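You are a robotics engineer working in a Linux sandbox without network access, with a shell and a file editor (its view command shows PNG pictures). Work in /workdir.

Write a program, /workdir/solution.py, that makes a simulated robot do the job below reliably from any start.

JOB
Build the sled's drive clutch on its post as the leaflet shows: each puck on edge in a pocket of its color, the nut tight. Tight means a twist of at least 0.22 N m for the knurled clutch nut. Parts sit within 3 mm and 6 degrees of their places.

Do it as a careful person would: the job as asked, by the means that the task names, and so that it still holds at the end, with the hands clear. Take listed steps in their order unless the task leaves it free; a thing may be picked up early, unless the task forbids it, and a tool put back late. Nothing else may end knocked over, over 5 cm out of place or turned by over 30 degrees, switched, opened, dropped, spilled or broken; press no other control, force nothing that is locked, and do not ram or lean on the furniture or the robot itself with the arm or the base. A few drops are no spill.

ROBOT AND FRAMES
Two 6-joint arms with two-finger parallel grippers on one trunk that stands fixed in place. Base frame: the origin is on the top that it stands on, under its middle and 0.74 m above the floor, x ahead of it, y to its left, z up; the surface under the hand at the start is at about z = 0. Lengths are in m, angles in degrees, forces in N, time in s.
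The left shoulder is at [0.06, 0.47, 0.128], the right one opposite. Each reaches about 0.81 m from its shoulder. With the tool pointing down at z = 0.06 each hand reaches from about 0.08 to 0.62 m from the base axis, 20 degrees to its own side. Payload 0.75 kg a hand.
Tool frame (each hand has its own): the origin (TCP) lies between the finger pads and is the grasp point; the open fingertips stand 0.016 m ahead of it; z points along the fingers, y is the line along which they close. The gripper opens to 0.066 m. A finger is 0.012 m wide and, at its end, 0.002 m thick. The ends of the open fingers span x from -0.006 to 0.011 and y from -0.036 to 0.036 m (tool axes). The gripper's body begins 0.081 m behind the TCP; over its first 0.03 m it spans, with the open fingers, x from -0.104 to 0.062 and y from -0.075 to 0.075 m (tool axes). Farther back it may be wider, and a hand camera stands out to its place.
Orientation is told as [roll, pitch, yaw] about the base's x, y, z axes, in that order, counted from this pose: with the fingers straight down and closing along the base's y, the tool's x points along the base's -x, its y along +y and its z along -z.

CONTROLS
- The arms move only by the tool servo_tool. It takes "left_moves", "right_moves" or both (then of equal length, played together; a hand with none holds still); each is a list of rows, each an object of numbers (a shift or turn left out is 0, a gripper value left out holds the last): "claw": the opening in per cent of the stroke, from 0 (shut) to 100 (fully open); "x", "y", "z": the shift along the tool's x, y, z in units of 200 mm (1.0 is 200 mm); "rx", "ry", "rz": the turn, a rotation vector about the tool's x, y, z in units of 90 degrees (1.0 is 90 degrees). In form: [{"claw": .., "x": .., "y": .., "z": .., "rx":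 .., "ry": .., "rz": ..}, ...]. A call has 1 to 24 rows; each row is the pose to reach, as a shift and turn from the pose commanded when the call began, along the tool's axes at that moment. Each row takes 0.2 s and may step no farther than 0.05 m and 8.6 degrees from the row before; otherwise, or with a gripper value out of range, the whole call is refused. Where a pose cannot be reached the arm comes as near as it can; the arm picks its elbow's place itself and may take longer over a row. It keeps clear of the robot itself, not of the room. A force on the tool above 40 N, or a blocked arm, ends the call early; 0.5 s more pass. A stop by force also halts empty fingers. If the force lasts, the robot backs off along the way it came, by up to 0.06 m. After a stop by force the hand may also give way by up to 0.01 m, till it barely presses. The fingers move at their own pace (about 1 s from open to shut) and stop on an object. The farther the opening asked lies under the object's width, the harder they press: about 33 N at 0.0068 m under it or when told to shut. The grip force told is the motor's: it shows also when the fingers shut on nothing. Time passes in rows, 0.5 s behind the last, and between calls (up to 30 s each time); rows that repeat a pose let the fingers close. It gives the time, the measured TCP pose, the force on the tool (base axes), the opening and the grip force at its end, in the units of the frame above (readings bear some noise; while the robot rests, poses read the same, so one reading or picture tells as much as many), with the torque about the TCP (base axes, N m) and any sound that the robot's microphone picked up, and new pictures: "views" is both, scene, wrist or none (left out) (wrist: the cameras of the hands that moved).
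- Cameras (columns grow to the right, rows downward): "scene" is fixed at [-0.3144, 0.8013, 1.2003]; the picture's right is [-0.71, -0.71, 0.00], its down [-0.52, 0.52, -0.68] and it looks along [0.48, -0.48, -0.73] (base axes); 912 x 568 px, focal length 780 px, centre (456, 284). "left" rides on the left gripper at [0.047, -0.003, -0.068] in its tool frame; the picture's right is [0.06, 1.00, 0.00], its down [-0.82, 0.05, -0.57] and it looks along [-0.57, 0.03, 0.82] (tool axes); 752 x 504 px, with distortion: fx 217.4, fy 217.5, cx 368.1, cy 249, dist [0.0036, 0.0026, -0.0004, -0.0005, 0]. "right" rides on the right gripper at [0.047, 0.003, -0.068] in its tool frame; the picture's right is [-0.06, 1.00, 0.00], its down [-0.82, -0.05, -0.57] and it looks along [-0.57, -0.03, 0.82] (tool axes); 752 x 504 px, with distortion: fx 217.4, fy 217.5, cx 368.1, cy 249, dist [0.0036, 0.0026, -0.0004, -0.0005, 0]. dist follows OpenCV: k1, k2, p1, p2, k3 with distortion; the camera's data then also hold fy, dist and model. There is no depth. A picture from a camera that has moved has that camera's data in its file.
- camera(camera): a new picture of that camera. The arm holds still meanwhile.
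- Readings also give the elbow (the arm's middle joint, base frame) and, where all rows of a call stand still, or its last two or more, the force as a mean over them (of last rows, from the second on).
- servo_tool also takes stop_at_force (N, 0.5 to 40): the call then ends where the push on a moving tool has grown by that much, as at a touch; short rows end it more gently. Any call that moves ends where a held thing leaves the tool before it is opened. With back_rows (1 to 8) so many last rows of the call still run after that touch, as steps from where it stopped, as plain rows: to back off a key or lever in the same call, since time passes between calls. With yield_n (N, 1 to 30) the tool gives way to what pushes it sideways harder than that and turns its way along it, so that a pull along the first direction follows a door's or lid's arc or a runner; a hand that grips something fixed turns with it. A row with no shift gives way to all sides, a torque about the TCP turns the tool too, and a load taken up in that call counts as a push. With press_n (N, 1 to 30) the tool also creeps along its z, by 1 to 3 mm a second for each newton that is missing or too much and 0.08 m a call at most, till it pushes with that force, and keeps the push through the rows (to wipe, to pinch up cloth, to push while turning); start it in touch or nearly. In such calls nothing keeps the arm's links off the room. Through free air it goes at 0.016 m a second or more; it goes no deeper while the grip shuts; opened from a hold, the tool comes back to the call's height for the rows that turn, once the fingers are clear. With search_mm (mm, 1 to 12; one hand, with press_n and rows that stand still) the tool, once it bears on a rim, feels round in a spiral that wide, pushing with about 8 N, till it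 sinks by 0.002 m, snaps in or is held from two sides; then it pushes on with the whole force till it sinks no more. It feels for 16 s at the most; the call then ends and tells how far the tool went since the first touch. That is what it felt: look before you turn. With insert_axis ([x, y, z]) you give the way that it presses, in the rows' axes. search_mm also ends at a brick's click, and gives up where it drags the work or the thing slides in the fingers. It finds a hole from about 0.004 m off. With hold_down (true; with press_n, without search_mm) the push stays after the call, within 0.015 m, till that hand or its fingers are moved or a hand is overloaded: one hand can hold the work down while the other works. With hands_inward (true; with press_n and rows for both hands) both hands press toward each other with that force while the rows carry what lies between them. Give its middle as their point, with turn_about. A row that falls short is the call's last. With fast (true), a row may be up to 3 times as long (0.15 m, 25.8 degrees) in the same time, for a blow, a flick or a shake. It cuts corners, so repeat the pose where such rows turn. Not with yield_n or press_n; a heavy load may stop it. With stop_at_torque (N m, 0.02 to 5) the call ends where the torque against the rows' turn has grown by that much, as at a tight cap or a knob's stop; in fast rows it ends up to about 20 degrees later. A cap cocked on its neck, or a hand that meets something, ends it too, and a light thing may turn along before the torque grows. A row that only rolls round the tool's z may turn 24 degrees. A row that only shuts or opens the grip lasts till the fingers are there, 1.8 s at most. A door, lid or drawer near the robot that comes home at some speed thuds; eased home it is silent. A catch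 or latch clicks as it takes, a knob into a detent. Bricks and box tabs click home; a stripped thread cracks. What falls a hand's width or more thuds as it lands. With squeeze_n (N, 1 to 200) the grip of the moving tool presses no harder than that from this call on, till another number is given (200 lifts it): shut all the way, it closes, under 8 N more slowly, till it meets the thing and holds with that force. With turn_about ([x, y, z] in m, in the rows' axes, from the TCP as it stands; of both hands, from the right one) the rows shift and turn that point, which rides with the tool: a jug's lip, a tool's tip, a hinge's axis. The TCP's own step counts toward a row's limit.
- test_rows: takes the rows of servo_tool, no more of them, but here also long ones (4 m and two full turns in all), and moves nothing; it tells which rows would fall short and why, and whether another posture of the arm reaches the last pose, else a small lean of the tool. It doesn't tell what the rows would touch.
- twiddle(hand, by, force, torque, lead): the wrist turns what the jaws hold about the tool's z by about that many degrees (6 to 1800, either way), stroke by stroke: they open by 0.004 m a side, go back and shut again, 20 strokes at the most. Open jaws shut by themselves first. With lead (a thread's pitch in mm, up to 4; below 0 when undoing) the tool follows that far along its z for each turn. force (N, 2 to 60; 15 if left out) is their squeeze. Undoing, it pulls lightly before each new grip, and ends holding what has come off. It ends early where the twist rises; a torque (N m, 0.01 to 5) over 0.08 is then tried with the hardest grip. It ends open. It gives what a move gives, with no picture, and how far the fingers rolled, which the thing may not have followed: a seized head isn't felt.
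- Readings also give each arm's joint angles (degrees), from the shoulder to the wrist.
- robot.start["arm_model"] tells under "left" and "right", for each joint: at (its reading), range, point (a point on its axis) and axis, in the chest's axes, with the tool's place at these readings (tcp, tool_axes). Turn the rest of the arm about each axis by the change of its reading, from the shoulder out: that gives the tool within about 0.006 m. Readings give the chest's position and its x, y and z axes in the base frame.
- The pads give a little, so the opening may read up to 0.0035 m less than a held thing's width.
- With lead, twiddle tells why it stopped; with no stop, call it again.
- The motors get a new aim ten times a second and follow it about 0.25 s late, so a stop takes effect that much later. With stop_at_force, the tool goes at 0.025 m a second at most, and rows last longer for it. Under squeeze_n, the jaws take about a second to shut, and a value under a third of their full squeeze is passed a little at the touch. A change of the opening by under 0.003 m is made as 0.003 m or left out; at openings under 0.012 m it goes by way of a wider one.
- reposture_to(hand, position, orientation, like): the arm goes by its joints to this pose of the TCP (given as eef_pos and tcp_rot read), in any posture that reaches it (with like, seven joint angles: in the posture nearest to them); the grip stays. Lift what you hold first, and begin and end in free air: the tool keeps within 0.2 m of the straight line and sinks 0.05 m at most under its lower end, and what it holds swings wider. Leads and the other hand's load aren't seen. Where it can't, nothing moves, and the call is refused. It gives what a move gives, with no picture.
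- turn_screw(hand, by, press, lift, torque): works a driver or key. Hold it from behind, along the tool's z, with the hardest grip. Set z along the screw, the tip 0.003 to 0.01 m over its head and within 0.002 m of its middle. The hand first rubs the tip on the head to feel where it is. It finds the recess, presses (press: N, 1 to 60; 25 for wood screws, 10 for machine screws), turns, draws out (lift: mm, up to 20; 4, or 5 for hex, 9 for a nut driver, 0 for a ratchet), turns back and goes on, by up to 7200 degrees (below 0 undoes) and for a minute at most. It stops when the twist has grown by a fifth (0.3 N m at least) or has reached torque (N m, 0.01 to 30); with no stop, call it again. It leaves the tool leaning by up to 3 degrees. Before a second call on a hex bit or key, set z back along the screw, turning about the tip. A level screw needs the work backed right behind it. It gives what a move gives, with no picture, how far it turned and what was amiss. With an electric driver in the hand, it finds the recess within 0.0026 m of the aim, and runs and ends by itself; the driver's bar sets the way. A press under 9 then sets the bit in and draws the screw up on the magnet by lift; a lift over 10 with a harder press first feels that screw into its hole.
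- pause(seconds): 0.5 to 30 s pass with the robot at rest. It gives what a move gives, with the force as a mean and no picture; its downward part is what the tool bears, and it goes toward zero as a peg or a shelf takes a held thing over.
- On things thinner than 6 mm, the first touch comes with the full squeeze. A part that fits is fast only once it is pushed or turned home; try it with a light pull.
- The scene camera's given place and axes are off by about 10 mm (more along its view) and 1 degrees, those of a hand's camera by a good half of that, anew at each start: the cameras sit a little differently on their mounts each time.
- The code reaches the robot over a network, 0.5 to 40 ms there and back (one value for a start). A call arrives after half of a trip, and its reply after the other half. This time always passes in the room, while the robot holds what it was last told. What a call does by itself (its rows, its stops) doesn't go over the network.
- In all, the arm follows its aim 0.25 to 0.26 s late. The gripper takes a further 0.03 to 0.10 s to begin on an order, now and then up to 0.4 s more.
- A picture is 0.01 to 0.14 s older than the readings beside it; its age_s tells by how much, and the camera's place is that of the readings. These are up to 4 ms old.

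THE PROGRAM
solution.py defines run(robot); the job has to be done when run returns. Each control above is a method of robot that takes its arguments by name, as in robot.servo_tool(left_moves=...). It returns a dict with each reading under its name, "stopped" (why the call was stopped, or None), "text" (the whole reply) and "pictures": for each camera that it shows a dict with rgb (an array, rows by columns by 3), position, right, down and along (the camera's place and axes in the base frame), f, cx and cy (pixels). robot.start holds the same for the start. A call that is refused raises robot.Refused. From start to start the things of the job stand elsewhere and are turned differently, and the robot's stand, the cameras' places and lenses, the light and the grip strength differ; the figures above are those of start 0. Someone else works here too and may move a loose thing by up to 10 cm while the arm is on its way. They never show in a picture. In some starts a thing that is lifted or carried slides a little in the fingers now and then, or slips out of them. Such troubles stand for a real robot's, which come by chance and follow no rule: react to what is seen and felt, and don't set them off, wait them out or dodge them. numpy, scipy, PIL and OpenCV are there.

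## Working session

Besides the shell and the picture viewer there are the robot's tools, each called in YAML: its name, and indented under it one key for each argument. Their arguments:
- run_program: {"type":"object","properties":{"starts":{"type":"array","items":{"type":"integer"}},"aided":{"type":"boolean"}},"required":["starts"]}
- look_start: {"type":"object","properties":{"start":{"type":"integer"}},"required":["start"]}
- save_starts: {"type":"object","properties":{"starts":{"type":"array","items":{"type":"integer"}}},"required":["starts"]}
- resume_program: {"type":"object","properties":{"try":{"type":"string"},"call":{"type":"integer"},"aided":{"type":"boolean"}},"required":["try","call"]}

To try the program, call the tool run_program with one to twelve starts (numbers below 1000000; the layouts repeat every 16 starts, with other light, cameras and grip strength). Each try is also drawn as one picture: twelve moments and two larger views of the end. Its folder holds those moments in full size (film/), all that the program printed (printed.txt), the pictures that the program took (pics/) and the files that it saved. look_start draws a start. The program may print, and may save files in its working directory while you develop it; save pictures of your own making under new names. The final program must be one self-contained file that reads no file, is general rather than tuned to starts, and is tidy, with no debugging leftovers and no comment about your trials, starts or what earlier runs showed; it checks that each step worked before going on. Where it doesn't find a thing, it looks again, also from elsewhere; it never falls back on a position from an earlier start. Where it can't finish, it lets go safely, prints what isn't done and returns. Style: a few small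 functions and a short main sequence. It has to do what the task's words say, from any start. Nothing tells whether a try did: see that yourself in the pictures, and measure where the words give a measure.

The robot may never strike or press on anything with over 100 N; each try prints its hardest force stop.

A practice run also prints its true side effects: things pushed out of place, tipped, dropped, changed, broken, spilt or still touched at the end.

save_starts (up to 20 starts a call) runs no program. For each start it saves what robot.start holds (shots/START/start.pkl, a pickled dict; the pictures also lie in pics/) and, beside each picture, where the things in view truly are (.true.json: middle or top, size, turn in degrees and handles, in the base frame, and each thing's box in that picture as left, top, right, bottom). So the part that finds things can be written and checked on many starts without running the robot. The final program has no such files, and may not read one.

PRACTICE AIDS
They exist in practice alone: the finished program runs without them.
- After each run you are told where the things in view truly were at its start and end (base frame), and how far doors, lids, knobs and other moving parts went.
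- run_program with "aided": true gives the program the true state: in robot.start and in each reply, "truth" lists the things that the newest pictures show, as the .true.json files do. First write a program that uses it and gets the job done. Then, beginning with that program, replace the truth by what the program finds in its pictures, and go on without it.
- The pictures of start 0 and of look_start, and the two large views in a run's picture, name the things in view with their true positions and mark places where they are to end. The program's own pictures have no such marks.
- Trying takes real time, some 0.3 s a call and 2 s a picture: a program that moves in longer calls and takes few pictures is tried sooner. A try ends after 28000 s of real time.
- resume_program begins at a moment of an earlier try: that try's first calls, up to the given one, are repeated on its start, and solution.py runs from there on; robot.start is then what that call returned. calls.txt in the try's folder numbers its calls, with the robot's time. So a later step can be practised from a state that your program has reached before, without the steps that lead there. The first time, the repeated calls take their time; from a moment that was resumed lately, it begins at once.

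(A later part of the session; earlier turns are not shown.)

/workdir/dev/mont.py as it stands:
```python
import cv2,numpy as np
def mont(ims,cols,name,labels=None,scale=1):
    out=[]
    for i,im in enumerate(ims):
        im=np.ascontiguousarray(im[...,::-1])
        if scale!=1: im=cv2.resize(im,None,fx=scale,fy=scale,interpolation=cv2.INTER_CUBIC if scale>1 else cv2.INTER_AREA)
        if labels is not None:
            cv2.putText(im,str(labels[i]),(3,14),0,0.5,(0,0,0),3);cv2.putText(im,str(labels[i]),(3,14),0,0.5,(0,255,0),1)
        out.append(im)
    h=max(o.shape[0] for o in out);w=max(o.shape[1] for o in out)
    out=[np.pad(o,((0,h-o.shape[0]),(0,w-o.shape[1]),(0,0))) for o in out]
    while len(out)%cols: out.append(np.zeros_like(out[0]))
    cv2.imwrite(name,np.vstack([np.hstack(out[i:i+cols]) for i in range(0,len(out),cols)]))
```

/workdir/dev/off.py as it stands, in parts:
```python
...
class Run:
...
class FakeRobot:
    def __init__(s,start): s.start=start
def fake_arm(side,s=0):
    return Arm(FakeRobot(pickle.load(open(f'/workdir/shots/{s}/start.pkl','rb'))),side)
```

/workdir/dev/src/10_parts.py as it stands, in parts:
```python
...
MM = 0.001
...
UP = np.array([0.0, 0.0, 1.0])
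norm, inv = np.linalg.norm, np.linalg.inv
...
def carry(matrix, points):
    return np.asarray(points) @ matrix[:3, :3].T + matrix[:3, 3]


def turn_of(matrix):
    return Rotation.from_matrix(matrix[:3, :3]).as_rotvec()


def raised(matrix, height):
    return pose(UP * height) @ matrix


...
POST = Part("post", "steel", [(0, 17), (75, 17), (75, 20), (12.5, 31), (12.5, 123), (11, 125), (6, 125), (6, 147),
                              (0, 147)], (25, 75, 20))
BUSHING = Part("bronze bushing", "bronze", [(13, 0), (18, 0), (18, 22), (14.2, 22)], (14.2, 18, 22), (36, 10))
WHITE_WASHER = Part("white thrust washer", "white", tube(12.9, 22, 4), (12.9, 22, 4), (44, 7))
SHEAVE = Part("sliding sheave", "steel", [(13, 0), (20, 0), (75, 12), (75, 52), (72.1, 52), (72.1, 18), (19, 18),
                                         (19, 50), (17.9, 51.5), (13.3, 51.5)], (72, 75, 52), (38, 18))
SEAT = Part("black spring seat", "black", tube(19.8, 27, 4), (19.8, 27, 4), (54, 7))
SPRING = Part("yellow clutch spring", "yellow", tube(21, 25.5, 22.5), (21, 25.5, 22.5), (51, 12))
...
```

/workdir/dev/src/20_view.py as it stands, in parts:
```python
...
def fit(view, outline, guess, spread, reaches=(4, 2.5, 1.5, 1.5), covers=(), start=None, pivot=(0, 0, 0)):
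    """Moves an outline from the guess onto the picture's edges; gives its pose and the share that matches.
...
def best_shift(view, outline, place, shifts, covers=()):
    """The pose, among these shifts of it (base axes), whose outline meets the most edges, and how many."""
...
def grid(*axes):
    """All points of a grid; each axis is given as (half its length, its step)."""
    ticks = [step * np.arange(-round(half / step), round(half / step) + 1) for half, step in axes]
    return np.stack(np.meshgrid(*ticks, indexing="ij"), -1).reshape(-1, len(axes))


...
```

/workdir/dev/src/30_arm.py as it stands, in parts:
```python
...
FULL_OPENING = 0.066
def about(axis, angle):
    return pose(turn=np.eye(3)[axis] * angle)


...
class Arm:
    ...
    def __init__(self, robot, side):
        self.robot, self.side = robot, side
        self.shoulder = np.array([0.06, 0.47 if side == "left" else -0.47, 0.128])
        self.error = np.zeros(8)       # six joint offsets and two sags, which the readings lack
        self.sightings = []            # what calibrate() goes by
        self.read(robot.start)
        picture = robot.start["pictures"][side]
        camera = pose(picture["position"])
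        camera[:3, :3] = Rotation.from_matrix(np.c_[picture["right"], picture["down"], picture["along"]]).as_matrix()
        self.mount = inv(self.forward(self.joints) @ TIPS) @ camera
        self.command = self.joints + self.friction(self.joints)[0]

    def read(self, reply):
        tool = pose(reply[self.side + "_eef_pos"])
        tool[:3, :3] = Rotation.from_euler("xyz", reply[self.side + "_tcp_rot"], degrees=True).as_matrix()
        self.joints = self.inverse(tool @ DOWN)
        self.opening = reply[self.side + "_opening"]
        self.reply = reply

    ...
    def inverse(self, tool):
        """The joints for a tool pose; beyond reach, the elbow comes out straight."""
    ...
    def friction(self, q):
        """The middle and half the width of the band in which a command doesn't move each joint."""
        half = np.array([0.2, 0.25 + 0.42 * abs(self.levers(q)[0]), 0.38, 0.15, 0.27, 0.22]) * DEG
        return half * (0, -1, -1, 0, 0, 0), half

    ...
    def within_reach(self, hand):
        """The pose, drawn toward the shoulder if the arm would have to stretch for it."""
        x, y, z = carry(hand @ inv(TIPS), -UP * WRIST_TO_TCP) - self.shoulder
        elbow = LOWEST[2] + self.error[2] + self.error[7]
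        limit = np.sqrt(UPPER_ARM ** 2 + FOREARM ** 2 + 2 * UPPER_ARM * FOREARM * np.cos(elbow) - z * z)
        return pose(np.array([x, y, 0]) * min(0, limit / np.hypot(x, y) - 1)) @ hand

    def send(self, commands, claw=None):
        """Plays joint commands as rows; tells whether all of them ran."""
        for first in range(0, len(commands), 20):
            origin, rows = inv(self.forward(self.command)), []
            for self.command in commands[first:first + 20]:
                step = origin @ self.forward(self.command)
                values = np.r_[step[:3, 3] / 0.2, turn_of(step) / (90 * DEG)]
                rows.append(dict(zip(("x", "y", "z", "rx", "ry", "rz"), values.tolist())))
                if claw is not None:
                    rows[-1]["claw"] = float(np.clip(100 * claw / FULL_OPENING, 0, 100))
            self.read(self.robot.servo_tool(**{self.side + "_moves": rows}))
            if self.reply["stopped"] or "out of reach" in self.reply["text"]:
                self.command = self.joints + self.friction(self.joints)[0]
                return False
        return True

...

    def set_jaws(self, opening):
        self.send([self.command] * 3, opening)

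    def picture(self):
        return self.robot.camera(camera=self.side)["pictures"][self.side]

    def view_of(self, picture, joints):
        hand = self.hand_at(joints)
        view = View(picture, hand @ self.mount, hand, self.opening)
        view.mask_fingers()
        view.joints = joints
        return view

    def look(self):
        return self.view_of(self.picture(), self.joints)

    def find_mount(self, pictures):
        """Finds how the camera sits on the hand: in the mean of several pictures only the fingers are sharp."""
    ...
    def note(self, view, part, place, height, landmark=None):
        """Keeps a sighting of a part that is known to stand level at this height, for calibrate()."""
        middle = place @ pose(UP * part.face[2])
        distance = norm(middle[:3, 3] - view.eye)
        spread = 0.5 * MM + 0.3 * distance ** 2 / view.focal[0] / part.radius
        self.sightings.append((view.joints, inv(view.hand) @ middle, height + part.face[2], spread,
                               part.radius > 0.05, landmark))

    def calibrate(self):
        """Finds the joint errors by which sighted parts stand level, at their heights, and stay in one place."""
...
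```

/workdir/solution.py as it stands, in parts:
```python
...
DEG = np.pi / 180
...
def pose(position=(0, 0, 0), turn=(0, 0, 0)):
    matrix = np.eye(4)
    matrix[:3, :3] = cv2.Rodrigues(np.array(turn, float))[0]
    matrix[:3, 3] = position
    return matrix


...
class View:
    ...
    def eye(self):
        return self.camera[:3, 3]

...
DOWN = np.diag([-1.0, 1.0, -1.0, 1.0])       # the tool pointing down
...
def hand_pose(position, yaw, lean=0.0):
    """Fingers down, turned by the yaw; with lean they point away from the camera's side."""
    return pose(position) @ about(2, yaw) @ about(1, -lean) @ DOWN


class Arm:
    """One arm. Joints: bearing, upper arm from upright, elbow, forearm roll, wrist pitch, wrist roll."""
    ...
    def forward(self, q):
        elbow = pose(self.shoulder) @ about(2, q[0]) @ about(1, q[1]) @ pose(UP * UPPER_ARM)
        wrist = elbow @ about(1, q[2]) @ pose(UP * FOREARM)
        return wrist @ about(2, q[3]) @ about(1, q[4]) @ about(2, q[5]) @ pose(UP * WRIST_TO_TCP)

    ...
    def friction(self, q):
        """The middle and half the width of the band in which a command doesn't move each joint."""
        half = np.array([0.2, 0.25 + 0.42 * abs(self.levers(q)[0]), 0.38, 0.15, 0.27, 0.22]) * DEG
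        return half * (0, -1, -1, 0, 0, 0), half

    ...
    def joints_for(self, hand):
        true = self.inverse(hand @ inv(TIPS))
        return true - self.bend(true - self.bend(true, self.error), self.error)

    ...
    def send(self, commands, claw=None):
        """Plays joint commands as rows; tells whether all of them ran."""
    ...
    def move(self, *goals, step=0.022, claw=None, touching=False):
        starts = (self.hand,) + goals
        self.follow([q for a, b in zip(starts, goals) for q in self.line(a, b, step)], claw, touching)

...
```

```bash
cd /workdir/dev && cat > t1.py <<'E'
from off import *
r=Run(8)
A=fake_arm('left')
D=[]
for i,(name,kw,rep) in enumerate(r.log[:112]):
    if 'left_moves' not in kw: continue
    A.read(rep);j=np.array(rep['left_joint angles'])
    if i>=73 and i<84: print(i,np.degrees(A.joints),j,rep['left_eef_pos'],rep['left_tcp_rot'],rep['left_elbow'])
print(r.log[83][2]['text'])
print([ (k,v) for k,v in r.log[84][2].items() if k!='text'])
print(r.start['arm_model']['left'])
E
python3 t1.py; cat kin0.py
```

```text
73 [-49.65  57.21  11.94   2.05  92.51  -1.86] [49.6 46.2  0.  22.8 -2.  92.7  1.8] [0.4541, 0.0171, 0.211] [1.4, -18.4, -47.6] [0.2272, 0.2741, 0.293]
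74 [-49.62  56.62  40.45   2.14  64.27  -1.61] [49.6 45.5  0.  51.5 -2.1 64.5  1.6] [0.4649, 0.0043, 0.0703] [1.7, -18.7, -48.9] [0.2258, 0.2751, 0.2961]
75 [-49.57  56.68  39.68   1.65  64.55  -0.97] [49.6 45.5  0.  50.9 -1.7 64.6  1. ] [0.4654, 0.0021, 0.0741] [1.4, -19.1, -49.3] [0.2258, 0.2751, 0.2961]
76 [-49.58  56.71  39.64   1.75  65.27  -0.99] [49.6 45.5  0.  50.9 -1.7 65.3  1. ] [0.4642, 0.004, 0.0733] [1.5, -18.4, -49.3] [0.2258, 0.2751, 0.2961]
77 [-49.58  56.63  39.8    2.02  64.58  -0.95] [49.6 45.5  0.  50.9 -2.  64.7  0.9] [0.4659, 0.0032, 0.0739] [1.8, -19.0, -49.5] [0.2258, 0.2751, 0.2961]
78 [-49.6   56.66  39.75   2.05  65.41  -1.04] [49.6 45.5  0.  50.9 -2.  65.5  0.9] [0.4642, 0.0051, 0.073] [1.8, -18.2, -49.4] [0.2258, 0.2751, 0.2961]
79 [-49.56  56.56  40.35   2.1   64.2   -0.88] [49.6 45.4  0.  51.4 -2.1 64.4  0.9] [0.4657, 0.0041, 0.0716] [1.9, -18.9, -49.6] [0.2258, 0.2751, 0.2961]
80 [-49.56  56.63  40.35   1.85  64.66  -1.61] [49.6 45.4  0.  51.5 -1.8 64.7  1.6] [0.4641, 0.0048, 0.0704] [1.4, -18.4, -48.7] [0.226, 0.276, 0.296]
81 [-49.54  56.37  40.73   1.87  63.92  -1.04] [49.5 45.2  0.  51.8 -1.9 64.   1. ] [0.4651, 0.0041, 0.0716] [1.6, -19.0, -49.3] [0.225, 0.2758, 0.297]
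82 [-49.52  56.54  40.8    1.7   64.19  -1.42] [49.5 45.4  0.  51.9 -1.7 64.4  1.4] [0.464, 0.0049, 0.069] [1.3, -18.5, -48.8] [0.2259, 0.2758, 0.296]
83 [-49.53  56.61  40.44   2.07  64.58  -1.4 ] [49.5 45.4  0.  51.7 -2.1 64.6  1.4] [0.4648, 0.0055, 0.0701] [1.7, -18.4, -49.0] [0.2259, 0.2758, 0.296]
time: 155.1
left_eef_pos: [0.4648, 0.0055, 0.0701]
left_tcp_rot: [1.7, -18.4, -49.0]
left_contact_force: [-0.7, 0.8, -0.2]
left_wrist_torque: [0.1, 0.11, -0.04]
left_opening: 0.0661
left_grasp_force: 0.1
left_joint angles: [49.5, 45.4, 0.0, 51.7, -2.1, 64.6, 1.4]
left_elbow: [0.2259, 0.2758, 0.296]
right_eef_pos: [0.3032, -0.419, 0.2781]
right_tcp_rot: [-0.1, 0.1, -0.1]
right_contact_force: [0.1, 1.0, 0.0]
right_wrist_torque: [0.02, 0.0, 0.02]
right_opening: 0.0661
right_grasp_force: 0.0
right_joint angles: [11.8, -20.1, 0.0, 101.1, -0.1, 99.3, 11.9]
right_elbow: [0.0141, -0.48, 0.4299]
left joints allow a turn about the tool's z of: [170.0, -170.0]
chest position: [0.0001, 0.0001, 0.128]
chest axes: [[1.0, 0.0, 0.0], [0.0, 1.0, 0.0], [0.0, 0.0, 1.0]]
[('stopped', None), ('taken', ''), ('truth', [{'name': 'bronze bushing', 'centre': [0.15, 0.157, 0.011], 'size': [0.036, 0.036, 0.022], 'yaw': -39.0, 'tilt': 0, 'foot_top_z': [0.0, 0.022]}, {'name': 'white thrust washer', 'centre': [0.465, -0.005, 0.016], 'size': [0.044, 0.044, 0.004], 'yaw': -90.0, 'tilt': 0, 'foot_top_z': [0.014, 0.018]}, {'name': 'sliding sheave', 'centre': [0.327, 0.397, 0.026], 'size': [0.15, 0.15, 0.052], 'yaw': -27.0, 'tilt': 0, 'foot_top_z': [0.0, 0.052]}, {'name': 'black spring seat', 'centre': [0.465, -0.08, 0.016], 'size': [0.054, 0.054, 0.004], 'yaw': -90.0, 'tilt': 0, 'foot_top_z': [0.014, 0.018]}, {'name': 'black spring seat', 'centre': [0.465, -0.155, 0.016], 'size': [0.054, 0.054, 0.004], 'yaw':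 -90.0, 'tilt': 0, 'foot_top_z': [0.014, 0.018]}, {'name': 'yellow clutch spring', 'centre': [0.173, 0.045, 0.012], 'size': [0.051, 0.051, 0.024], 'yaw': 29.0, 'tilt': 0, 'foot_top_z': [0.0, 0.024]}, {'name': 'red clutch puck', 'centre': [0.255, -0.005, 0.019], 'size': [0.028, 0.028, 0.016], 'yaw': -180.0, 'tilt': 90, 'foot_top_z': [0.005, 0.033]}, {'name': 'blue clutch puck', 'centre': [0.255, -0.101, 0.019], 'size': [0.028, 0.028, 0.016], 'yaw': -180.0, 'tilt': 90, 'foot_top_z': [0.005, 0.033]}, {'name': 'red clutch puck', 'centre': [0.255, -0.053, 0.019], 'size': [0.028, 0.028, 0.016], 'yaw': -180.0, 'tilt': 90, 'foot_top_z': [0.005, 0.033]}, {'name': 'blue clutch puck', 'centre': [0.255, -0.197, 0.019], 'size': [0.028, 0.028, 0.016], 'yaw': -180.0, 'tilt': 90, 'foot_top_z': [0.005, 0.033]}, {'name': 'red clutch puck', 'centre': [0.255, -0.149, 0.019], 'size': [0.028, 0.028, 0.016], 'yaw': -180.0, 'tilt': 90, 'foot_top_z': [0.005, 0.033]}, {'name': 'blue clutch puck', 'centre': [0.255, -0.245, 0.019], 'size': [0.028, 0.028, 0.016], 'yaw': -180.0, 'tilt': 90, 'foot_top_z': [0.005, 0.033]}, {'name': 'stepped steel collar', 'centre': [0.381, -0.052, 0.009], 'size': [0.052, 0.052, 0.018], 'yaw': -8.0, 'tilt': 0, 'foot_top_z': [0.0, 0.019]}, {'name': 'clutch cover', 'centre': [0.532, 0.518, 0.008], 'size': [0.15, 0.15, 0.016], 'yaw': 83.0, 'tilt': 0, 'foot_top_z': [0.0, 0.016]}, {'name': 'steel clutch washer', 'centre': [0.464, -0.236, 0.016], 'size': [0.044, 0.044, 0.004], 'yaw': -92.0, 'tilt': 0, 'foot_top_z': [0.014, 0.018]}, {'name': 'knurled clutch nut', 'centre': [0.165, -0.07, 0.008], 'size': [0.038, 0.038, 0.016], 'yaw': -51.0, 'tilt': 0, 'foot_top_z': [0.0, 0.016]}]), ('pictures', {'left': {'position': array([0.42, 0.05, 0.12]), 'right': array([0.71, 0.7 , 0.01]),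 'down': array([ 0.41, -0.43,  0.81]), 'along': array([ 0.57, -0.57, -0.59]), 'f': 217.4, 'cx': 368.1, 'cy': 249.0, 'fy': 217.5, 'dist': array([ 0.,  0., -0., -0.,  0.]), 'model': 'radial', 'age_s': 0.046, 'index': 18}})]
{'at': [59.63, 11.81, 0.0, 59.27, 0.0, 109.68, 59.51], 'range': [[-175.0, 175.0], [-104.0, 70.0], [0.0, 0.0], [2.0, 178.0], [-175.0, 175.0], [-105.0, 126.0], [-175.0, 175.0]], 'point': [[0.06, 0.47, -0.048], [0.06, 0.47, 0.0], [0.06, 0.47, 0.0], [0.1205, 0.3667, 0.2815], [0.2162, 0.2035, 0.3463], [0.264, 0.1219, 0.3787], [0.2633, 0.1231, 0.274]], 'axis': [[0.0, 0.0, -1.0], [0.8628, 0.5056, 0.0], [0.0, 0.0, 0.0], [0.8628, 0.5056, 0.0], [-0.4783, 0.8162, -0.3242], [0.8628, 0.5056, 0.0], [0.0067, -0.0115, 0.9999]], 'slides': [False, False, False, False, False, False, False], 'tcp': [0.2627, 0.1242, 0.179], 'tool_axes': [[-1.0, 0.0012, 0.006], [0.0012, 0.9999, 0.0115], [-0.0059, 0.0115, -0.9999]]}
import numpy as np, pickle, time
from scipy.spatial.transform import Rotation as Rot
R0=np.diag([-1.,1,-1])
def rpy(r,p,y): return Rot.from_euler('xyz',[r,p,y],degrees=True).as_matrix()@R0
def rot(ax,a): return Rot.from_euler(ax,a).as_matrix()
SH={'left':np.array([.06,.47,.128]),'right':np.array([.06,-.47,.128])}
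L1,L2,L3=0.3059,0.300,0.1997
def fk(h,q):
    """q: azimuth, upper arm from vertical, forearm bend, roll, pitch, roll"""
    A=rot('ZY',q[:2]);B=A@rot('Y',[q[2]])[0] if False else A@Rot.from_rotvec([0,q[2],0]).as_matrix();C=B@rot('ZYZ',q[3:])
    return SH[h]+L1*A[:,2]+L2*B[:,2]+L3*C[:,2],C
def ik(h,p,R):
    w=p-L3*R[:,2]-SH[h];d=np.linalg.norm(w)
    e=np.arccos(np.clip((d*d-L1*L1-L2*L2)/(2*L1*L2),-1,1))
    q=[np.arctan2(w[1],w[0]),np.arctan2(np.hypot(w[0],w[1]),w[2])-np.arctan2(L2*np.sin(e),L1+L2*np.cos(e)),e]
    return np.r_[q,Rot.from_matrix(rot('ZY',[q[0],q[1]+e]).T@R).as_euler('ZYZ')]
```

```bash
cd /workdir && cat > dev/build.sh <<'E'
#!/bin/bash
# usage: build.sh [experiment.py]   (dev build with logging);  build.sh final
cd /workdir
if [ "$1" = final ]; then cat dev/src/*.py > solution.py; else cat dev/src/*.py $1 dev/wrap.py > solution.py; fi
python3 -m py_compile solution.py && wc -l solution.py
E
chmod +x dev/build.sh
cat > dev/exp2.py <<'E'

def repo(arm,q):
    T=arm.forward(q); e=Rotation.from_matrix((T@DOWN)[:3,:3]).as_euler('xyz',degrees=True)
    arm.read(arm.robot.reposture_to(hand=arm.side,position=T[:3,3].tolist(),orientation=e.tolist())); arm.command=q.copy()
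def run(robot):
    L, R = Arm(robot,'left'), Arm(robot,'right')
    R.move(hand_pose((.30,-.42,.26),0))
    data=[]
    for hp in (hand_pose((.33,.15,.2),-50*DEG), hand_pose((.46,.02,.13),-48*DEG,18*DEG)):
        q=L.joints_for(hp); mid=L.friction(q)[0]
        repo(L,q+mid)
        def step(tag,cmds):
            L.send(cmds); data.append((tag,q,L.command.copy(),L.joints.copy(),L.reply['left_eef_pos'],L.reply['left_joint angles'],L.reply['left_contact_force'],L.reply['left_wrist_torque']))
        step('start',[L.command])
        for j,d,n in ((4,.15,8),(2,.2,7),(1,.25,8),(0,.1,6),(3,.1,6)):
            for s in (1,-1,-1,1):
                for k in range(n):
                    step('j%d'%j,[L.command+s*d*DEG*np.eye(6)[j]])
        rng=np.random.default_rng(0)
        for k in range(12):
            g=L.joints_for(pose(rng.normal(size=3)*.002)@hp); half=L.friction(g)[1]; c=g+L.friction(g)[0]
            cm=[c+half*a for a in (2.2,2.2,-1.9,-1.9,1.6,1.6,-1.3,-1.3,1.0,1.0,-.7,-.7,.4,0)]
            step('dither',cm); data.append(('goal',g))
        for k in range(12):
            g=L.joints_for(pose(rng.normal(size=3)*.002)@hp); half=L.friction(g)[1]; c=g+L.friction(g)[0]
            cm=[c-half*a for a in (2.5,2.5,2.5,1.5,.5,0,-.3,-.6,-.8,-1,-1,-1)]
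            step('oneside',cm); data.append(('goal',g))
    _pickle.dump(data,open('data.pkl','wb'))
E
dev/build.sh dev/exp2.py
```

```text
536 solution.py
```

run_program:
  starts: [2]
  aided: true

```text
start 2: the program ran to its end; ended at 287 s after 310 calls; force stops 0; side effects: none; picture: runs/009_start2/film.png
truly, at the start (base frame, m): bronze bushing middle [0.15, 0.157, 0.011], turned -39.0 degrees; white thrust washer middle [0.465, -0.005, 0.016], turned -90.0 degrees; sliding sheave middle [0.327, 0.397, 0.026], turned -27.0 degrees; black spring seat middle [0.465, -0.08, 0.016], turned -90.0 degrees; black spring seat middle [0.465, -0.155, 0.016], turned -90.0 degrees; yellow clutch spring middle [0.173, 0.045, 0.012], turned 29.0 degrees; red clutch puck middle [0.255, -0.005, 0.019], turned -180.0 degrees; blue clutch puck middle [0.255, -0.101, 0.019], turned -180.0 degrees; red clutch puck middle [0.255, -0.053, 0.019], turned -180.0 degrees; blue clutch puck middle [0.255, -0.197, 0.019], turned -180.0 degrees; red clutch puck middle [0.255, -0.149, 0.019], turned -180.0 degrees; blue clutch puck middle [0.255, -0.245, 0.019], turned -180.0 degrees; stepped steel collar middle [0.381, -0.052, 0.009], turned -8.0 degrees; clutch cover middle [0.532, 0.518, 0.008], turned 83.0 degrees; steel clutch washer middle [0.464, -0.236, 0.016], turned -92.0 degrees; knurled clutch nut middle [0.165, -0.07, 0.008], turned -51.0 degrees
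truly, at the end (base frame, m): bronze bushing middle [0.15, 0.157, 0.011], turned -39.0 degrees; white thrust washer middle [0.465, -0.005, 0.016], turned -90.0 degrees; sliding sheave middle [0.327, 0.397, 0.026], turned -27.0 degrees; black spring seat middle [0.465, -0.08, 0.016], turned -90.0 degrees; black spring seat middle [0.465, -0.155, 0.016], turned -90.0 degrees; yellow clutch spring middle [0.173, 0.045, 0.012], turned 29.0 degrees; red clutch puck middle [0.255, -0.005, 0.019], turned -180.0 degrees; blue clutch puck middle [0.255, -0.101, 0.019], turned -180.0 degrees; red clutch puck middle [0.255, -0.053, 0.019], turned -180.0 degrees; blue clutch puck middle [0.255, -0.197, 0.019], turned -180.0 degrees; red clutch puck middle [0.255, -0.149, 0.019], turned -180.0 degrees; blue clutch puck middle [0.255, -0.245, 0.019], turned -180.0 degrees; stepped steel collar middle [0.381, -0.052, 0.009], turned -8.0 degrees; clutch cover middle [0.532, 0.518, 0.008], turned 83.0 degrees; steel clutch washer middle [0.464, -0.236, 0.016], turned -92.0 degrees; knurled clutch nut middle [0.165, -0.07, 0.008], turned -51.0 degrees
Traceback (most recent call last):
  File "solution.py", line 533, in run
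    try: _run(REC)
         ~~~~^^^^^
  File "solution.py", line 496, in run
    step('dither',cm); data.append(('goal',g))
    ~~~~^^^^^^^^^^^^^
  File "solution.py", line 486, in step
    L.send(cmds); data.append((tag,q,L.command.copy(),L.joints.copy(),L.reply['left_eef_pos'],L.reply['left_joint angles'],L.reply['left_contact_force'],L.reply['left_wrist_torque']))
    ~~~~~~^^^^^^
  File "solution.py", line 376, in send
    self.read(self.robot.servo_tool(**{self.side + "_moves": rows}))
              ~~~~~~~~~~~~~~~~~~~~~^^^^^^^^^^^^^^^^^^^^^^^^^^^^^^^^
  File "solution.py", line 513, in g
    r = f(**kw); s.n += 1
Refused: row 3 steps farther than a row can; nothing moved

cpu 1 calls 309
```

```bash
cd /workdir/dev && cat > t1.py <<'E'
from off import *
import sys
d=pickle.load(open(glob.glob('/workdir/runs/009*/log.pkl')[0],'rb'));log=d['log']
A=fake_arm('left')
def row(m):
    return pose(np.array([m.get(k,0) for k in 'xyz'])*.2,np.array([m.get(k,0) for k in ('rx','ry','rz')])*90*DEG)
out=[]
for i,(name,kw,rep) in enumerate(log):
    if name=='reposture_to':
        C=pose(kw['position']);C[:3,:3]=Rotation.from_euler('xyz',kw['orientation'],degrees=True).as_matrix();C=C@DOWN;A.read(rep);c0=A.inverse(C);print('repo',i,np.degrees(c0),np.degrees(c0-A.joints));continue
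    if 'left_moves' not in kw: continue
    C=C@row(kw['left_moves'][-1]);A.read(rep)
    out.append((i,np.degrees(A.inverse(C)-c0),np.degrees(A.joints-c0),len(kw['left_moves'])))
for o in out[:65]: print(o[0],o[1][[1,2,4]],o[2])
pickle.dump(out,open('o.pkl','wb'))
E
python3 t1.py
```

```text
repo 1 [-49.85  22.54  64.81   0.    91.35   0.15] [ 0.15 -0.45 -0.13 -0.   -0.02  0.25]
repo 167 [-48.41  50.14  35.1    0.13  75.22  -0.42] [ 0.13 -0.19 -1.23  0.02 -0.32 -0.08]
2 [ 0. -0.  0.] [-0.14  0.49  0.15 -0.   -0.04 -0.14]
3 [ 0.   -0.    0.15] [-0.14  0.49  0.17 -0.   -0.06 -0.14]
4 [0.  0.  0.3] [-0.13  0.47  0.21 -0.   -0.08 -0.13]
5 [0.   0.   0.45] [-0.05  0.47  0.24 -0.    0.5  -0.15]
6 [-0.   0.   0.6] [-0.04  0.49  0.2  -0.    0.61 -0.14]
7 [-0.    0.    0.75] [-0.04  0.49  0.2  -0.    0.61 -0.14]
8 [-0.   0.   0.9] [-0.04  0.49  0.22 -0.    0.59 -0.14]
9 [-0.    0.    1.05] [-0.03  0.55  0.18  0.    0.68 -0.13]
10 [-0.   0.   1.2] [-0.02  0.54  0.19  0.    1.17 -0.12]
11 [-0.    0.    1.05] [-0.02  0.58  0.13  0.    1.29 -0.12]
12 [-0.   0.   0.9] [-0.01  0.59  0.13  0.    1.27 -0.11]
13 [-0.    0.    0.75] [-0.01  0.59  0.13  0.    1.27 -0.11]
14 [-0.   0.   0.6] [-0.07  0.53  0.28  0.1   0.59 -0.16]
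15 [-0.    0.    0.45] [-0.07  0.53  0.32  0.1   0.55 -0.16]
16 [-0.   0.   0.3] [-0.08  0.54  0.3   0.1   0.56 -0.17]
17 [-0.   -0.    0.15] [-0.08  0.54  0.3   0.1   0.56 -0.17]
18 [-0. -0.  0.] [-0.05  0.59  0.25  0.1   0.06 -0.15]
19 [-0.   -0.   -0.15] [-0.05  0.59  0.29  0.1   0.02 -0.15]
20 [-0.   0.  -0.3] [-0.06  0.6   0.27  0.1   0.03 -0.16]
21 [-0.   -0.   -0.45] [-0.07  0.53  0.58  0.2  -0.7  -0.17]
22 [-0.  -0.  -0.6] [-0.07  0.53  0.6   0.2  -0.72 -0.17]
23 [-0.    0.   -0.75] [-0.06  0.54  0.58  0.2  -0.71 -0.16]
24 [-0.  -0.  -0.9] [-0.07  0.56  0.53  0.2  -0.69 -0.17]
25 [-0.   -0.   -1.05] [-0.03  0.64  0.46 -0.   -0.9  -0.13]
26 [-0.  -0.  -1.2] [-0.02  0.65  0.44  0.   -0.89 -0.22]
27 [-0.   -0.   -1.05] [ 0.02  0.58  0.54 -0.1  -1.02 -0.18]
28 [-0.  -0.  -0.9] [-0.01  0.63  0.46  0.   -0.9  -0.21]
29 [-0.   -0.   -0.75] [-0.01  0.63  0.44  0.   -0.88 -0.21]
30 [-0.   0.  -0.6] [-0.01  0.63  0.44  0.   -0.88 -0.21]
31 [-0.    0.   -0.45] [ 0.01  0.62  0.47  0.   -0.68 -0.19]
32 [-0.  -0.  -0.3] [-0.01  0.62  0.49  0.   -0.6  -0.21]
33 [-0.   -0.   -0.15] [-0.01  0.62  0.49 -0.   -0.6  -0.11]
34 [-0. -0.  0.] [-0.05  0.6   0.5  -0.   -0.21 -0.15]
35 [-0.   0.2  0. ] [-0.05  0.6   0.5  -0.   -0.21 -0.15]
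36 [-0.   0.4  0. ] [-0.02  0.62  0.49 -0.   -0.01 -0.12]
37 [-0.   0.6  0. ] [-0.01  0.68  0.43 -0.    0.09 -0.11]
38 [-0.   0.8  0. ] [-0.02  0.67  0.65  0.    0.08 -0.12]
39 [-0.  1.  0.] [ 0.    0.67  0.94  0.   -0.01 -0.1 ]
40 [-0.   1.2  0. ] [-0.01  0.58  1.26 -0.   -0.04 -0.21]
41 [-0.   1.4  0. ] [ 0.02  0.67  1.36 -0.    0.07 -0.18]
42 [-0.   1.2  0. ] [ 0.01  0.63  1.44 -0.    0.13 -0.19]
43 [-0.  1.  0.] [ 0.02  0.63  1.37 -0.    0.3  -0.18]
44 [0.  0.8 0. ] [-0.02  0.64  1.33  0.1   0.23 -0.12]
45 [0.  0.6 0. ] [-0.08  0.69  0.92  0.1   0.29 -0.18]
46 [0.  0.4 0. ] [-0.02  0.64  0.89  0.1   0.27 -0.12]
47 [0.  0.2 0. ] [-0.05  0.73  0.54  0.1   0.34 -0.15]
48 [ 0. -0.  0.] [-0.03  0.68  0.56  0.1   0.26 -0.13]
49 [ 0.  -0.2  0. ] [ 0.01  0.69  0.29  0.1   0.33 -0.08]
50 [ 0.  -0.4  0. ] [ 0.05  0.72  0.22 -0.1   0.36 -0.15]
51 [ 0.  -0.6  0. ] [-0.    0.65  0.21  0.    0.04 -0.2 ]
52 [-0.  -0.8  0. ] [ 0.    0.66  0.15  0.   -0.01 -0.2 ]
53 [ 0. -1.  0.] [ 0.03  0.73 -0.56  0.    0.22 -0.17]
54 [ 0.  -1.2  0. ] [ 0.    0.69 -0.53  0.1   0.14 -0.19]
55 [ 0.  -1.4  0. ] [ 0.    0.72 -0.59  0.1   0.17 -0.19]
56 [ 0.  -1.2  0. ] [-0.    0.77 -0.7   0.1   0.23 -0.2 ]
57 [ 0. -1.  0.] [-0.04  0.71 -0.58  0.1  -0.03 -0.23]
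58 [ 0.  -0.8  0. ] [-0.04  0.71 -0.56  0.1  -0.05 -0.23]
59 [ 0.  -0.6  0. ] [-0.02  0.7  -0.31  0.1  -0.29 -0.21]
60 [ 0.  -0.4  0. ] [-0.02  0.77 -0.38  0.1   0.01 -0.22]
61 [ 0.  -0.2  0. ] [-0.02  0.77 -0.35  0.1  -0.01 -0.22]
62 [ 0. -0.  0.] [-0.02  0.77 -0.09  0.1  -0.08 -0.22]
63 [ 0.25 -0.    0.  ] [-0.01  0.82 -0.13  0.1   0.01 -0.21]
64 [ 0.5 -0.   0. ] [-0.02  0.73  0.15  0.1  -0.18 -0.22]
65 [ 0.75 -0.    0.  ] [-0.03  1.    0.02  0.1  -0.02 -0.23]
66 [ 1. -0.  0.] [-0.02  1.18  0.12  0.1  -0.09 -0.22]
```

```bash
cd /workdir/dev && cat > t2.py <<'E'
from off import *
out=pickle.load(open('o.pkl','rb'))
for o in out[61:141:1]:
    j=np.argmax(abs(o[1]));
    print('%d j%d %.2f %.2f'%(o[0],j,o[1][j],o[2][j]),end=' | ')
print()
for o in out:
    if o[3]>5: print(o[0],o[3],o[1]-o[2])
for n in (14,12):
    B=np.array([o[1]-o[2] for o in out if o[3]==n]);print(n,B.mean(0),B.std(0))
for o in out[166:230]:
    print('%d'%o[0],o[1][[1,2,4]],o[2][[1,2,4]],end=' | ')
E
python3 t2.py
```

```text
63 j1 0.25 0.82 | 64 j1 0.50 0.73 | 65 j1 0.75 1.00 | 66 j1 1.00 1.18 | 67 j1 1.25 1.37 | 68 j1 1.50 1.78 | 69 j1 1.75 1.89 | 70 j1 2.00 2.38 | 71 j1 1.75 2.39 | 72 j1 1.50 2.39 | 73 j1 1.25 2.39 | 74 j1 1.00 2.41 | 75 j1 0.75 2.34 | 76 j1 0.50 2.34 | 77 j1 0.25 2.32 | 78 j4 0.00 0.18 | 79 j1 -0.25 1.79 | 80 j1 -0.50 1.74 | 81 j1 -0.75 1.29 | 82 j1 -1.00 1.20 | 83 j1 -1.25 1.17 | 84 j1 -1.50 0.61 | 85 j1 -1.75 0.53 | 86 j1 -2.00 0.01 | 87 j1 -1.75 -0.04 | 88 j1 -1.50 -0.03 | 89 j1 -1.25 -0.00 | 90 j1 -1.00 -0.09 | 91 j1 -0.75 -0.09 | 92 j1 -0.50 -0.09 | 93 j1 -0.25 -0.09 | 94 j5 -0.00 -0.29 | 95 j0 0.10 -0.09 | 96 j0 0.20 -0.07 | 97 j0 0.30 0.01 | 98 j0 0.40 0.15 | 99 j0 0.50 0.16 | 100 j0 0.60 0.37 | 101 j0 0.50 0.38 | 102 j0 0.40 0.40 | 103 j0 0.30 0.40 | 104 j0 0.20 0.27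 | 105 j0 0.10 0.15 | 106 j4 0.00 0.06 | 107 j0 -0.10 0.03 | 108 j0 -0.20 0.03 | 109 j0 -0.30 -0.07 | 110 j0 -0.40 -0.23 | 111 j0 -0.50 -0.39 | 112 j0 -0.60 -0.52 | 113 j0 -0.50 -0.52 | 114 j0 -0.40 -0.53 | 115 j0 -0.30 -0.52 | 116 j0 -0.20 -0.44 | 117 j0 -0.10 -0.43 | 118 j5 -0.00 0.03 | 119 j3 0.10 0.10 | 120 j3 0.20 0.10 | 121 j3 0.30 0.10 | 122 j3 0.40 0.10 | 123 j3 0.50 0.50 | 124 j3 0.60 0.60 | 125 j3 0.50 0.60 | 126 j3 0.40 0.60 | 127 j3 0.30 0.30 | 128 j3 0.20 0.30 | 129 j3 0.10 0.30 | 130 j5 -0.00 -0.07 | 131 j3 -0.10 -0.00 | 132 j3 -0.20 -0.00 | 133 j3 -0.30 -0.00 | 134 j3 -0.40 -0.20 | 135 j3 -0.50 -0.20 | 136 j3 -0.60 -0.50 | 137 j3 -0.50 -0.50 | 138 j3 -0.40 -0.50 | 139 j3 -0.30 -0.50 | 140 j3 -0.20 -0.40 | 141 j3 -0.10 -0.40 | 142 j5 -0.00 -0.03 | 
143 14 [ 0.05 -1.   -0.39  0.   -0.1   0.25]
144 14 [ 0.02 -1.18 -0.29  0.   -0.03  0.12]
145 14 [ 0.21 -1.3  -0.47 -0.1   0.27  0.31]
146 14 [ 0.06 -1.15  0.1  -0.1  -0.35  0.26]
147 14 [-0.13 -0.88 -0.57  0.   -0.15 -0.13]
148 14 [ 0.23 -1.31 -0.11  0.   -0.28  0.33]
149 14 [-0.12 -0.99 -0.54 -0.    0.03 -0.02]
150 14 [ 0.01 -1.01 -0.66 -0.1   0.17  0.11]
151 14 [ 0.04 -1.44  0.14 -0.   -0.2   0.34]
152 14 [-0.01 -0.79 -0.46  0.   -0.15 -0.01]
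153 14 [ 0.04 -1.37 -0.01 -0.1  -0.22  0.04]
154 14 [-0.08 -1.76  0.57 -0.   -0.41  0.12]
155 12 [ 0.11 -0.11  0.01  0.15 -0.03  0.03]
156 12 [ 0.05 -0.01 -0.3   0.05  0.18  0.17]
157 12 [ 0.08 -0.02 -0.22  0.05  0.32  0.3 ]
158 12 [ 0.02 -0.03 -0.38  0.05  0.28 -0.06]
159 12 [ 0.21 -0.2  -0.23 -0.06  0.31  0.13]
160 12 [-0.01 -0.13 -0.32 -0.05  0.42  0.11]
161 12 [ 0.09  0.02 -0.57  0.05  0.42  0.31]
162 12 [ 0.06 -0.3  -0.08 -0.05  0.06 -0.03]
163 12 [ 0.16 -0.07 -0.13  0.05  0.47  0.27]
164 12 [ 0.17 -0.25  0.02  0.05  0.19  0.39]
165 12 [ 0.24 -0.27 -0.09  0.05  0.43  0.25]
166 12 [ 0.11 -0.15  0.16  0.05  0.06  0.23]
14 [ 0.03 -1.18 -0.22 -0.03 -0.12  0.14] [0.11 0.26 0.35 0.05 0.19 0.15]
12 [ 0.11 -0.13 -0.18  0.03  0.26  0.17] [0.07 0.1  0.19 0.06 0.16 0.14]
169 [ 0.   -0.    0.15] [0.53 0.69 0.13] | 170 [-0.   0.   0.3] [0.59 0.5  0.35] | 171 [0.   0.   0.45] [0.63 0.4  0.41] | 172 [0.  0.  0.6] [0.61 0.44 0.39] | 173 [0.   0.   0.75] [0.63 0.42 0.99] | 174 [0.  0.  0.9] [0.65 0.38 1.01] | 175 [-0.    0.    1.05] [0.62 0.45 0.97] | 176 [0.  0.  1.2] [0.68 0.36 1.1 ] | 177 [ 0.   -0.    1.05] [0.68 0.36 1.1 ] | 178 [ 0.  -0.   0.9] [0.68 0.39 1.08] | 179 [ 0.   -0.    0.75] [0.77 0.21 0.96] | 180 [ 0.  -0.   0.6] [0.76 0.26 0.92] | 181 [ 0.   -0.    0.45] [0.74 0.34 0.77] | 182 [ 0.  -0.   0.3] [0.79 0.25 0.8 ] | 183 [ 0.   -0.    0.15] [0.67 0.39 0.58] | 184 [ 0. -0.  0.] [0.72 0.29 0.64] | 185 [ 0.   -0.   -0.15] [ 0.84  0.03 -0.04] | 186 [ 0.  -0.  -0.3] [ 0.84  0.06 -0.06] | 187 [ 0.   -0.   -0.45] [ 0.9   0.05 -0.01] | 188 [ 0.  -0.  -0.6] [ 0.88  0.16 -0.4 ] | 189 [ 0.   -0.   -0.75] [ 0.86  0.25 -0.46] | 190 [ 0.  -0.  -0.9] [ 0.93  0.1  -0.38] | 191 [ 0.   -0.   -1.05] [ 0.92  0.08 -0.46] | 192 [ 0.  -0.  -1.2] [ 0.97 -0.05 -0.38] | 193 [ 0.   -0.   -1.05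] [ 0.91  0.04 -0.51] | 194 [ 0.  -0.  -0.9] [ 0.89  0.18 -0.73] | 195 [ 0.   -0.   -0.75] [ 0.92  0.54 -0.91] | 196 [ 0.  -0.  -0.6] [ 0.87  0.41 -0.44] | 197 [ 0.   -0.   -0.45] [ 0.87  0.37 -0.4 ] | 198 [ 0.  -0.  -0.3] [ 0.93  0.47 -0.36] | 199 [ 0.   -0.   -0.15] [ 0.95  1.05 -0.75] | 200 [ 0. -0.  0.] [ 0.92  1.11 -0.79] | 201 [0.  0.2 0. ] [ 0.93  1.09 -0.18] | 202 [0.  0.4 0. ] [ 0.88  1.13 -0.17] | 203 [0.  0.6 0. ] [ 0.89  1.11 -0.15] | 204 [0.  0.8 0. ] [0.94 1.01 0.09] | 205 [0. 1. 0.] [0.92 1.18 0.04] | 206 [0.  1.2 0. ] [1.   1.33 0.21] | 207 [0.  1.4 0. ] [1.01 1.69 0.03] | 208 [0.  1.2 0. ] [ 1.01  1.74 -0.01] | 209 [0. 1. 0.] [1.02 1.1  0.43] | 210 [0.  0.8 0. ] [0.99 1.08 0.27] | 211 [0.  0.6 0. ] [0.99 0.81 0.34] | 212 [0.  0.4 0. ] [0.95 0.56 0.34] | 213 [0.  0.2 0. ] [0.99 0.46 0.39] | 214 [ 0. -0.  0.] [1.06 0.03 0.55] | 215 [ 0.  -0.2  0. ] [ 1.   -0.14  0.48] | 216 [ 0.  -0.4  0. ] [ 1.13 -0.73  0.75] | 217 [ 0.  -0.6  0. ] [ 1.05 -0.34  0.13] | 218 [ 0.  -0.8  0. ] [ 1.05 -0.7   0.49] | 219 [ 0. -1.  0.] [ 1.03 -0.41 -0.28] | 220 [ 0.  -1.2  0. ] [ 1.05 -0.4  -0.31] | 221 [ 0.  -1.4  0. ] [ 1.2  -1.37  0.52] | 222 [ 0.  -1.2  0. ] [ 1.09 -1.19  0.35] | 223 [ 0. -1.  0.] [ 1.12 -0.58 -0.09] | 224 [ 0.  -0.8  0. ] [ 1.07 -0.06 -0.16] | 225 [ 0.  -0.6  0. ] [ 1.14 -0.48  0.38] | 226 [ 0.  -0.4  0. ] [ 1.03 -0.25  0.06] | 227 [ 0.  -0.2  0. ] [ 1.1  -0.22  0.06] | 228 [ 0. -0.  0.] [ 1.03  0.43 -0.02] | 229 [ 0.25 -0.    0.  ] [1.15 0.34 0.25] | 230 [ 0.5 -0.   0. ] [ 1.03  0.59 -0.08] | 231 [ 0.75 -0.    0.  ] [1.16 0.36 0.13] | 232 [ 1. -0.  0.] [1.59 0.49 0.06] | 
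```

```bash
cd /workdir
python3 - <<'E'
import re
p='/workdir/dev/src/30_arm.py'
s=open(p).read()
a=s.index('    def send(');b=s.index('    def set_jaws')
s=s[:a]+'''    def reset(self):
        """In free air: gives the motors a known aim again, since rows count from the last one."""
        self.command = self.joints + self.friction(self.joints)[0] + self.bias
        tool = self.forward(self.command)
        turn = Rotation.from_matrix((tool @ DOWN)[:3, :3]).as_euler("xyz", degrees=True)
        self.read(self.robot.reposture_to(hand=self.side, position=tool[:3, 3].tolist(), orientation=turn.tolist(),
                                          like=self.reply[self.side + "_joint angles"]))

    def send(self, commands, claw=None, **options):
        """Plays joint commands as rows; tells whether all of them ran."""
        for first in range(0, len(commands), 24):
            origin, rows = inv(self.forward(self.command)), []
            for self.command in commands[first:first + 24]:
                step = origin @ self.forward(self.command)
                values = np.r_[step[:3, 3] / 0.2, turn_of(step) / (90 * DEG)]
                rows.append(dict(zip(("x", "y", "z", "rx", "ry", "rz"), values.tolist())))
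                if claw is not None:
                    rows[-1]["claw"] = float(np.clip(100 * claw / FULL_OPENING, 0, 100))
            self.read(self.robot.servo_tool(**{self.side + "_moves": rows}, **options))
            if self.reply["stopped"] or "out of reach" in self.reply["text"]:
                self.command = self.joints + self.friction(self.joints)[0] + self.bias
                return False
        return True

    def follow(self, path, claw=None, touching=False):
        """Takes the joints along a path, leading each by its friction, and learns from what they miss."""
        commands, last, way = [], self.joints, np.zeros(6)
        for q in path:
            moving = abs(q - last) > 0.05 * DEG
            way, last = np.where(moving, np.sign(q - last), way), np.where(moving, q, last)
            middle, half = self.friction(q)
            commands.append(q + middle + way * half + self.bias)
        if self.send(commands + [commands[-1]] * 2 + [q + middle + self.bias], claw) and not touching:
            self.bias = self.bias + 0.6 * abs(way) * (q - self.joints)

    def line(self, start, goal, step):
        """Joints along the straight way between two poses; the hand turns the way its wrist can."""
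        q_start, q_goal = self.joints_for(start), self.joints_for(goal)
        yaw = (q_goal - q_start) @ (1, 0, 0, 0, 0, -1)
        rest = turn_of(inv(start) @ about(2, -yaw) @ goal)
        count = int(max(norm(goal[:3, 3] - start[:3, 3]) / step, (abs(yaw) + norm(rest)) / (6 * DEG))) + 1
        path = []
        for share in np.arange(1, count + 1) / count:
            hand = about(2, share * yaw) @ start @ pose(turn=share * rest)
            hand[:3, 3] = start[:3, 3] + share * (goal[:3, 3] - start[:3, 3])
            path.append(self.joints_for(self.within_reach(hand)))
        return path

    def move(self, *goals, step=0.022, claw=None, touching=False):
        starts = (self.hand,) + goals
        self.follow([q for a, b in zip(starts, goals) for q in self.line(a, b, step)], claw, touching)

    def settle(self, goal, tolerance=0.9 * MM, tries=4):
        """Comes down onto the goal until the fingertips end close to it: the joints stick in smaller steps."""
        for _ in range(tries):
            miss = goal[:3, 3] - self.hand[:3, 3]
            if norm(miss * (1, 1, 0.4)) < tolerance:
                return
            self.move(raised(goal, 6 * MM), goal, step=4 * MM)

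'''+s[b:]
s=s.replace('''        self.command = self.joints + self.friction(self.joints)[0]

    def read''','''        self.bias = np.zeros(6)        # what the commands need beyond friction, as with a load
        self.reset()

    def read''')
s=s.replace("0.38, 0.15, 0.27, 0.22]","0.38, 0.1, 0.2, 0.17]")
open(p,'w').write(s)
p='/workdir/dev/off.py'
s=open(p).read()
s=s.replace("    def __init__(s,start): s.start=start","    def __init__(s,start): s.start=start\n    def reposture_to(s,**k): return s.start")
open(p,'w').write(s)
E
cat > dev/exp3.py <<'E'

def true_place(robot, part, k=0):
    t=[t for t in robot.truth if t['name']==part.name][k]
    return pose(np.r_[t['centre'][:2], t['foot_top_z'][0]])
def tell(robot,part):
    print('   truth',[(t['centre'],t['tilt'],t['foot_top_z']) for t in robot.truth if t['name']==part.name])
def measure(v,part,place,covers=()):
    st=best_shift(v,part.outline,place,grid((.03,.002),(.03,.002),(.012,.004)),covers)[0]
    return fit(v,part.outline,place,[.03,.03,.015,3*DEG,3*DEG,1*DEG],(6,4,2.5,1.5,1.5),covers,start=st)
def force(arm): return arm.reply[arm.side+'_contact_force']
def pick(arm,part,place,lean,yaw=None):
    c=place[:3,3];d=c-arm.shoulder
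    if yaw is None: yaw=np.arctan2(d[1],d[0])
    hover=hand_pose(c+[0,0,part.height+.03],yaw,lean)
    arm.move(pose(UP*(.2-arm.hand[2,3]))@arm.hand,arm.within_reach(hand_pose(c*[1,1,0]+UP*.2,yaw,lean)),hover,claw=min(.066,part.width+.02))
    v=arm.look();pl,m=measure(v,part,place);print(part.name,'seen',v.index,pl[:3,3]*1000,pl[:2,2]/DEG,round(m,2))
    arm.note(v,part,pl,place[2,3]);arm.calibrate();pl=arm.hand@inv(v.hand)@pl
    pl=pose(carry(pl,UP*part.height)-UP*part.height)
    goal=hand_pose(pl[:3,3]+UP*(part.height-part.depth),yaw,lean)
    arm.move(raised(goal,.02),goal,step=.008);print('  miss',(arm.hand-goal)[:3,3]*1000);arm.settle(goal,1.5*MM,2);print('  miss',(arm.hand-goal)[:3,3]*1000)
    held=inv(arm.hand)@pl;held[1,3]=0
    arm.set_jaws(0);arm.set_jaws(0);print('  opening',arm.opening,arm.reply[arm.side+'_grasp_force'],'miss',(arm.hand-goal)[:3,3]*1000)
    b=arm.bias
    arm.move(raised(goal,.05),step=.01);arm.move(arm.within_reach(pose(UP*(.2+part.height-goal[2,3]))@goal));print('  bias',(arm.bias-b)/DEG,arm.opening,force(arm))
    return held,b
def put_on(arm,part,held,post,seat,floor,b0,rims):
    d=post[:3,3]-arm.shoulder;yaw=np.arctan2(d[1],d[0])
    def hand_for(held,z,off=0):
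        H=pose(post[:3,3]*[1,1,0]+UP*z)@about(2,yaw)@pose((off,0,0))
        x=held[:3,:3].T@[-1,0,0]
        return H@about(2,-np.arctan2(x[1],x[0]))@inv(held)
    arm.move(hand_for(held,.19,.03),hand_for(held,.16,.03))
    v=arm.look();g=v.hand@held
    st=best_shift(v,part.outline,g,grid((.006,.001),(.001,.001),(.006,.001))@v.hand[:3,:3].T)[0]
    pl,m=fit(v,part.outline,g,[.003,.003,.003,4*DEG,4*DEG,.1*DEG],start=st);new=inv(v.hand)@pl
    print('  held',v.index,held[:3,3]*1000,new[:3,3]*1000,turn_of(inv(held)@new)/DEG,round(m,2),'at',pl[:3,3]*1000);tell(arm.robot,part);held=new
    pp,m=fit(v,POST.outline,post,[.002,.002,.002,.5*DEG,.5*DEG,.1*DEG],covers=[(part,pl)],pivot=(0,0,.13));print('  post',carry(pp,UP*.13)*1000,pp[:2,2]/DEG,round(m,2))
    def rep(tag):
        p=arm.hand@held;print('  ',tag,(p[:3,3]-post[:3,3]*[1,1,0])*1000,p[:2,2]/DEG,force(arm),arm.opening)
    arm.move(hand_for(held,.16),hand_for(held,.152),step=.006);rep('above');arm.settle(hand_for(held,.152));rep('settled')
    low=max(seat,floor-(hand_for(held,0))[2,3])
    for rim in rims:
        if rim<.14:
            arm.move(hand_for(held,rim+.005),step=.005);rep('over rim');arm.settle(hand_for(held,rim+.005));rep('settled')
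        arm.move(hand_for(held,max(low-.004,rim-.014)),step=.003,touching=True);rep('through %g'%rim)
    arm.move(hand_for(held,low-.002),step=.005,touching=True);rep('low %g'%low)
    arm.look();tell(arm.robot,part)
    arm.bias=b0;arm.move(arm.hand,touching=True)
    arm.set_jaws(min(.066,part.width+.012));arm.set_jaws(min(.066,part.width+.012));rep('open')
    arm.move(pose(UP*(.17-arm.hand[2,3]))@arm.hand,step=.012);arm.look();tell(arm.robot,part)
def run(robot):
    L, R = Arm(robot,'left'), Arm(robot,'right')
    T=[t for t in robot.start['truth'] if 'puck' in t['name']]
    first=max((t['centre'] for t in T),key=lambda c:c[1]); post=pose((first[0]+.045,first[1]+.13,0))
    R.move(hand_pose((.30,-.42,.26),0))
    arm=L;shots=[]
    for x,y,yaw,lean in [(.16,.42,0,0),(.40,.50,0,15),(.33,.25,0,15),(.17,.15,0,0)]:
        arm.move(hand_pose((x,y,.22),yaw*DEG,lean*DEG)); shots.append((arm.picture(),arm.joints))
    arm.find_mount([s[0] for s in shots])
    for s in shots: arm.view_of(*s)
    P=post[:3,3]
    for dx,dy,z,yaw,lean in [(-.02,0,.17,10,20),(0,.03,.17,-110,15),(-.06,.06,.17,-50,0),(0.02,-0.02,.165,-50,20),(0.01,-0.01,.17,-50,0)]:
        arm.move(hand_pose(P+[dx,dy,z],yaw*DEG,lean*DEG));v=arm.look();pl,m=measure(v,POST,post)
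        arm.note(v,POST,pl,0,'post');arm.calibrate();pl=arm.hand@inv(v.hand)@pl;print('post',v.index,pl[:3,3]*1000,pl[:2,2]/DEG,round(m,2))
    post=pose(carry(pl,UP*.12)*[1,1,0]);print(post[:3,3])
    for part,k,lean,seat,floor,rims in [(BUSHING,0,0,.031,.063,[.125]),(WHITE_WASHER,0,20,.053,.055,[.125]),(SHEAVE,0,0,.057,.063,[.125]),(SEAT,0,20,.075,.087,[.109]),(SPRING,0,0,.079,.087,[.109])]:
        held,b=pick(L,part,true_place(robot,part,k),lean*DEG)
        put_on(L,part,held,post,seat,floor,b,rims)
E
dev/build.sh dev/exp3.py
```

```text
578 solution.py
```

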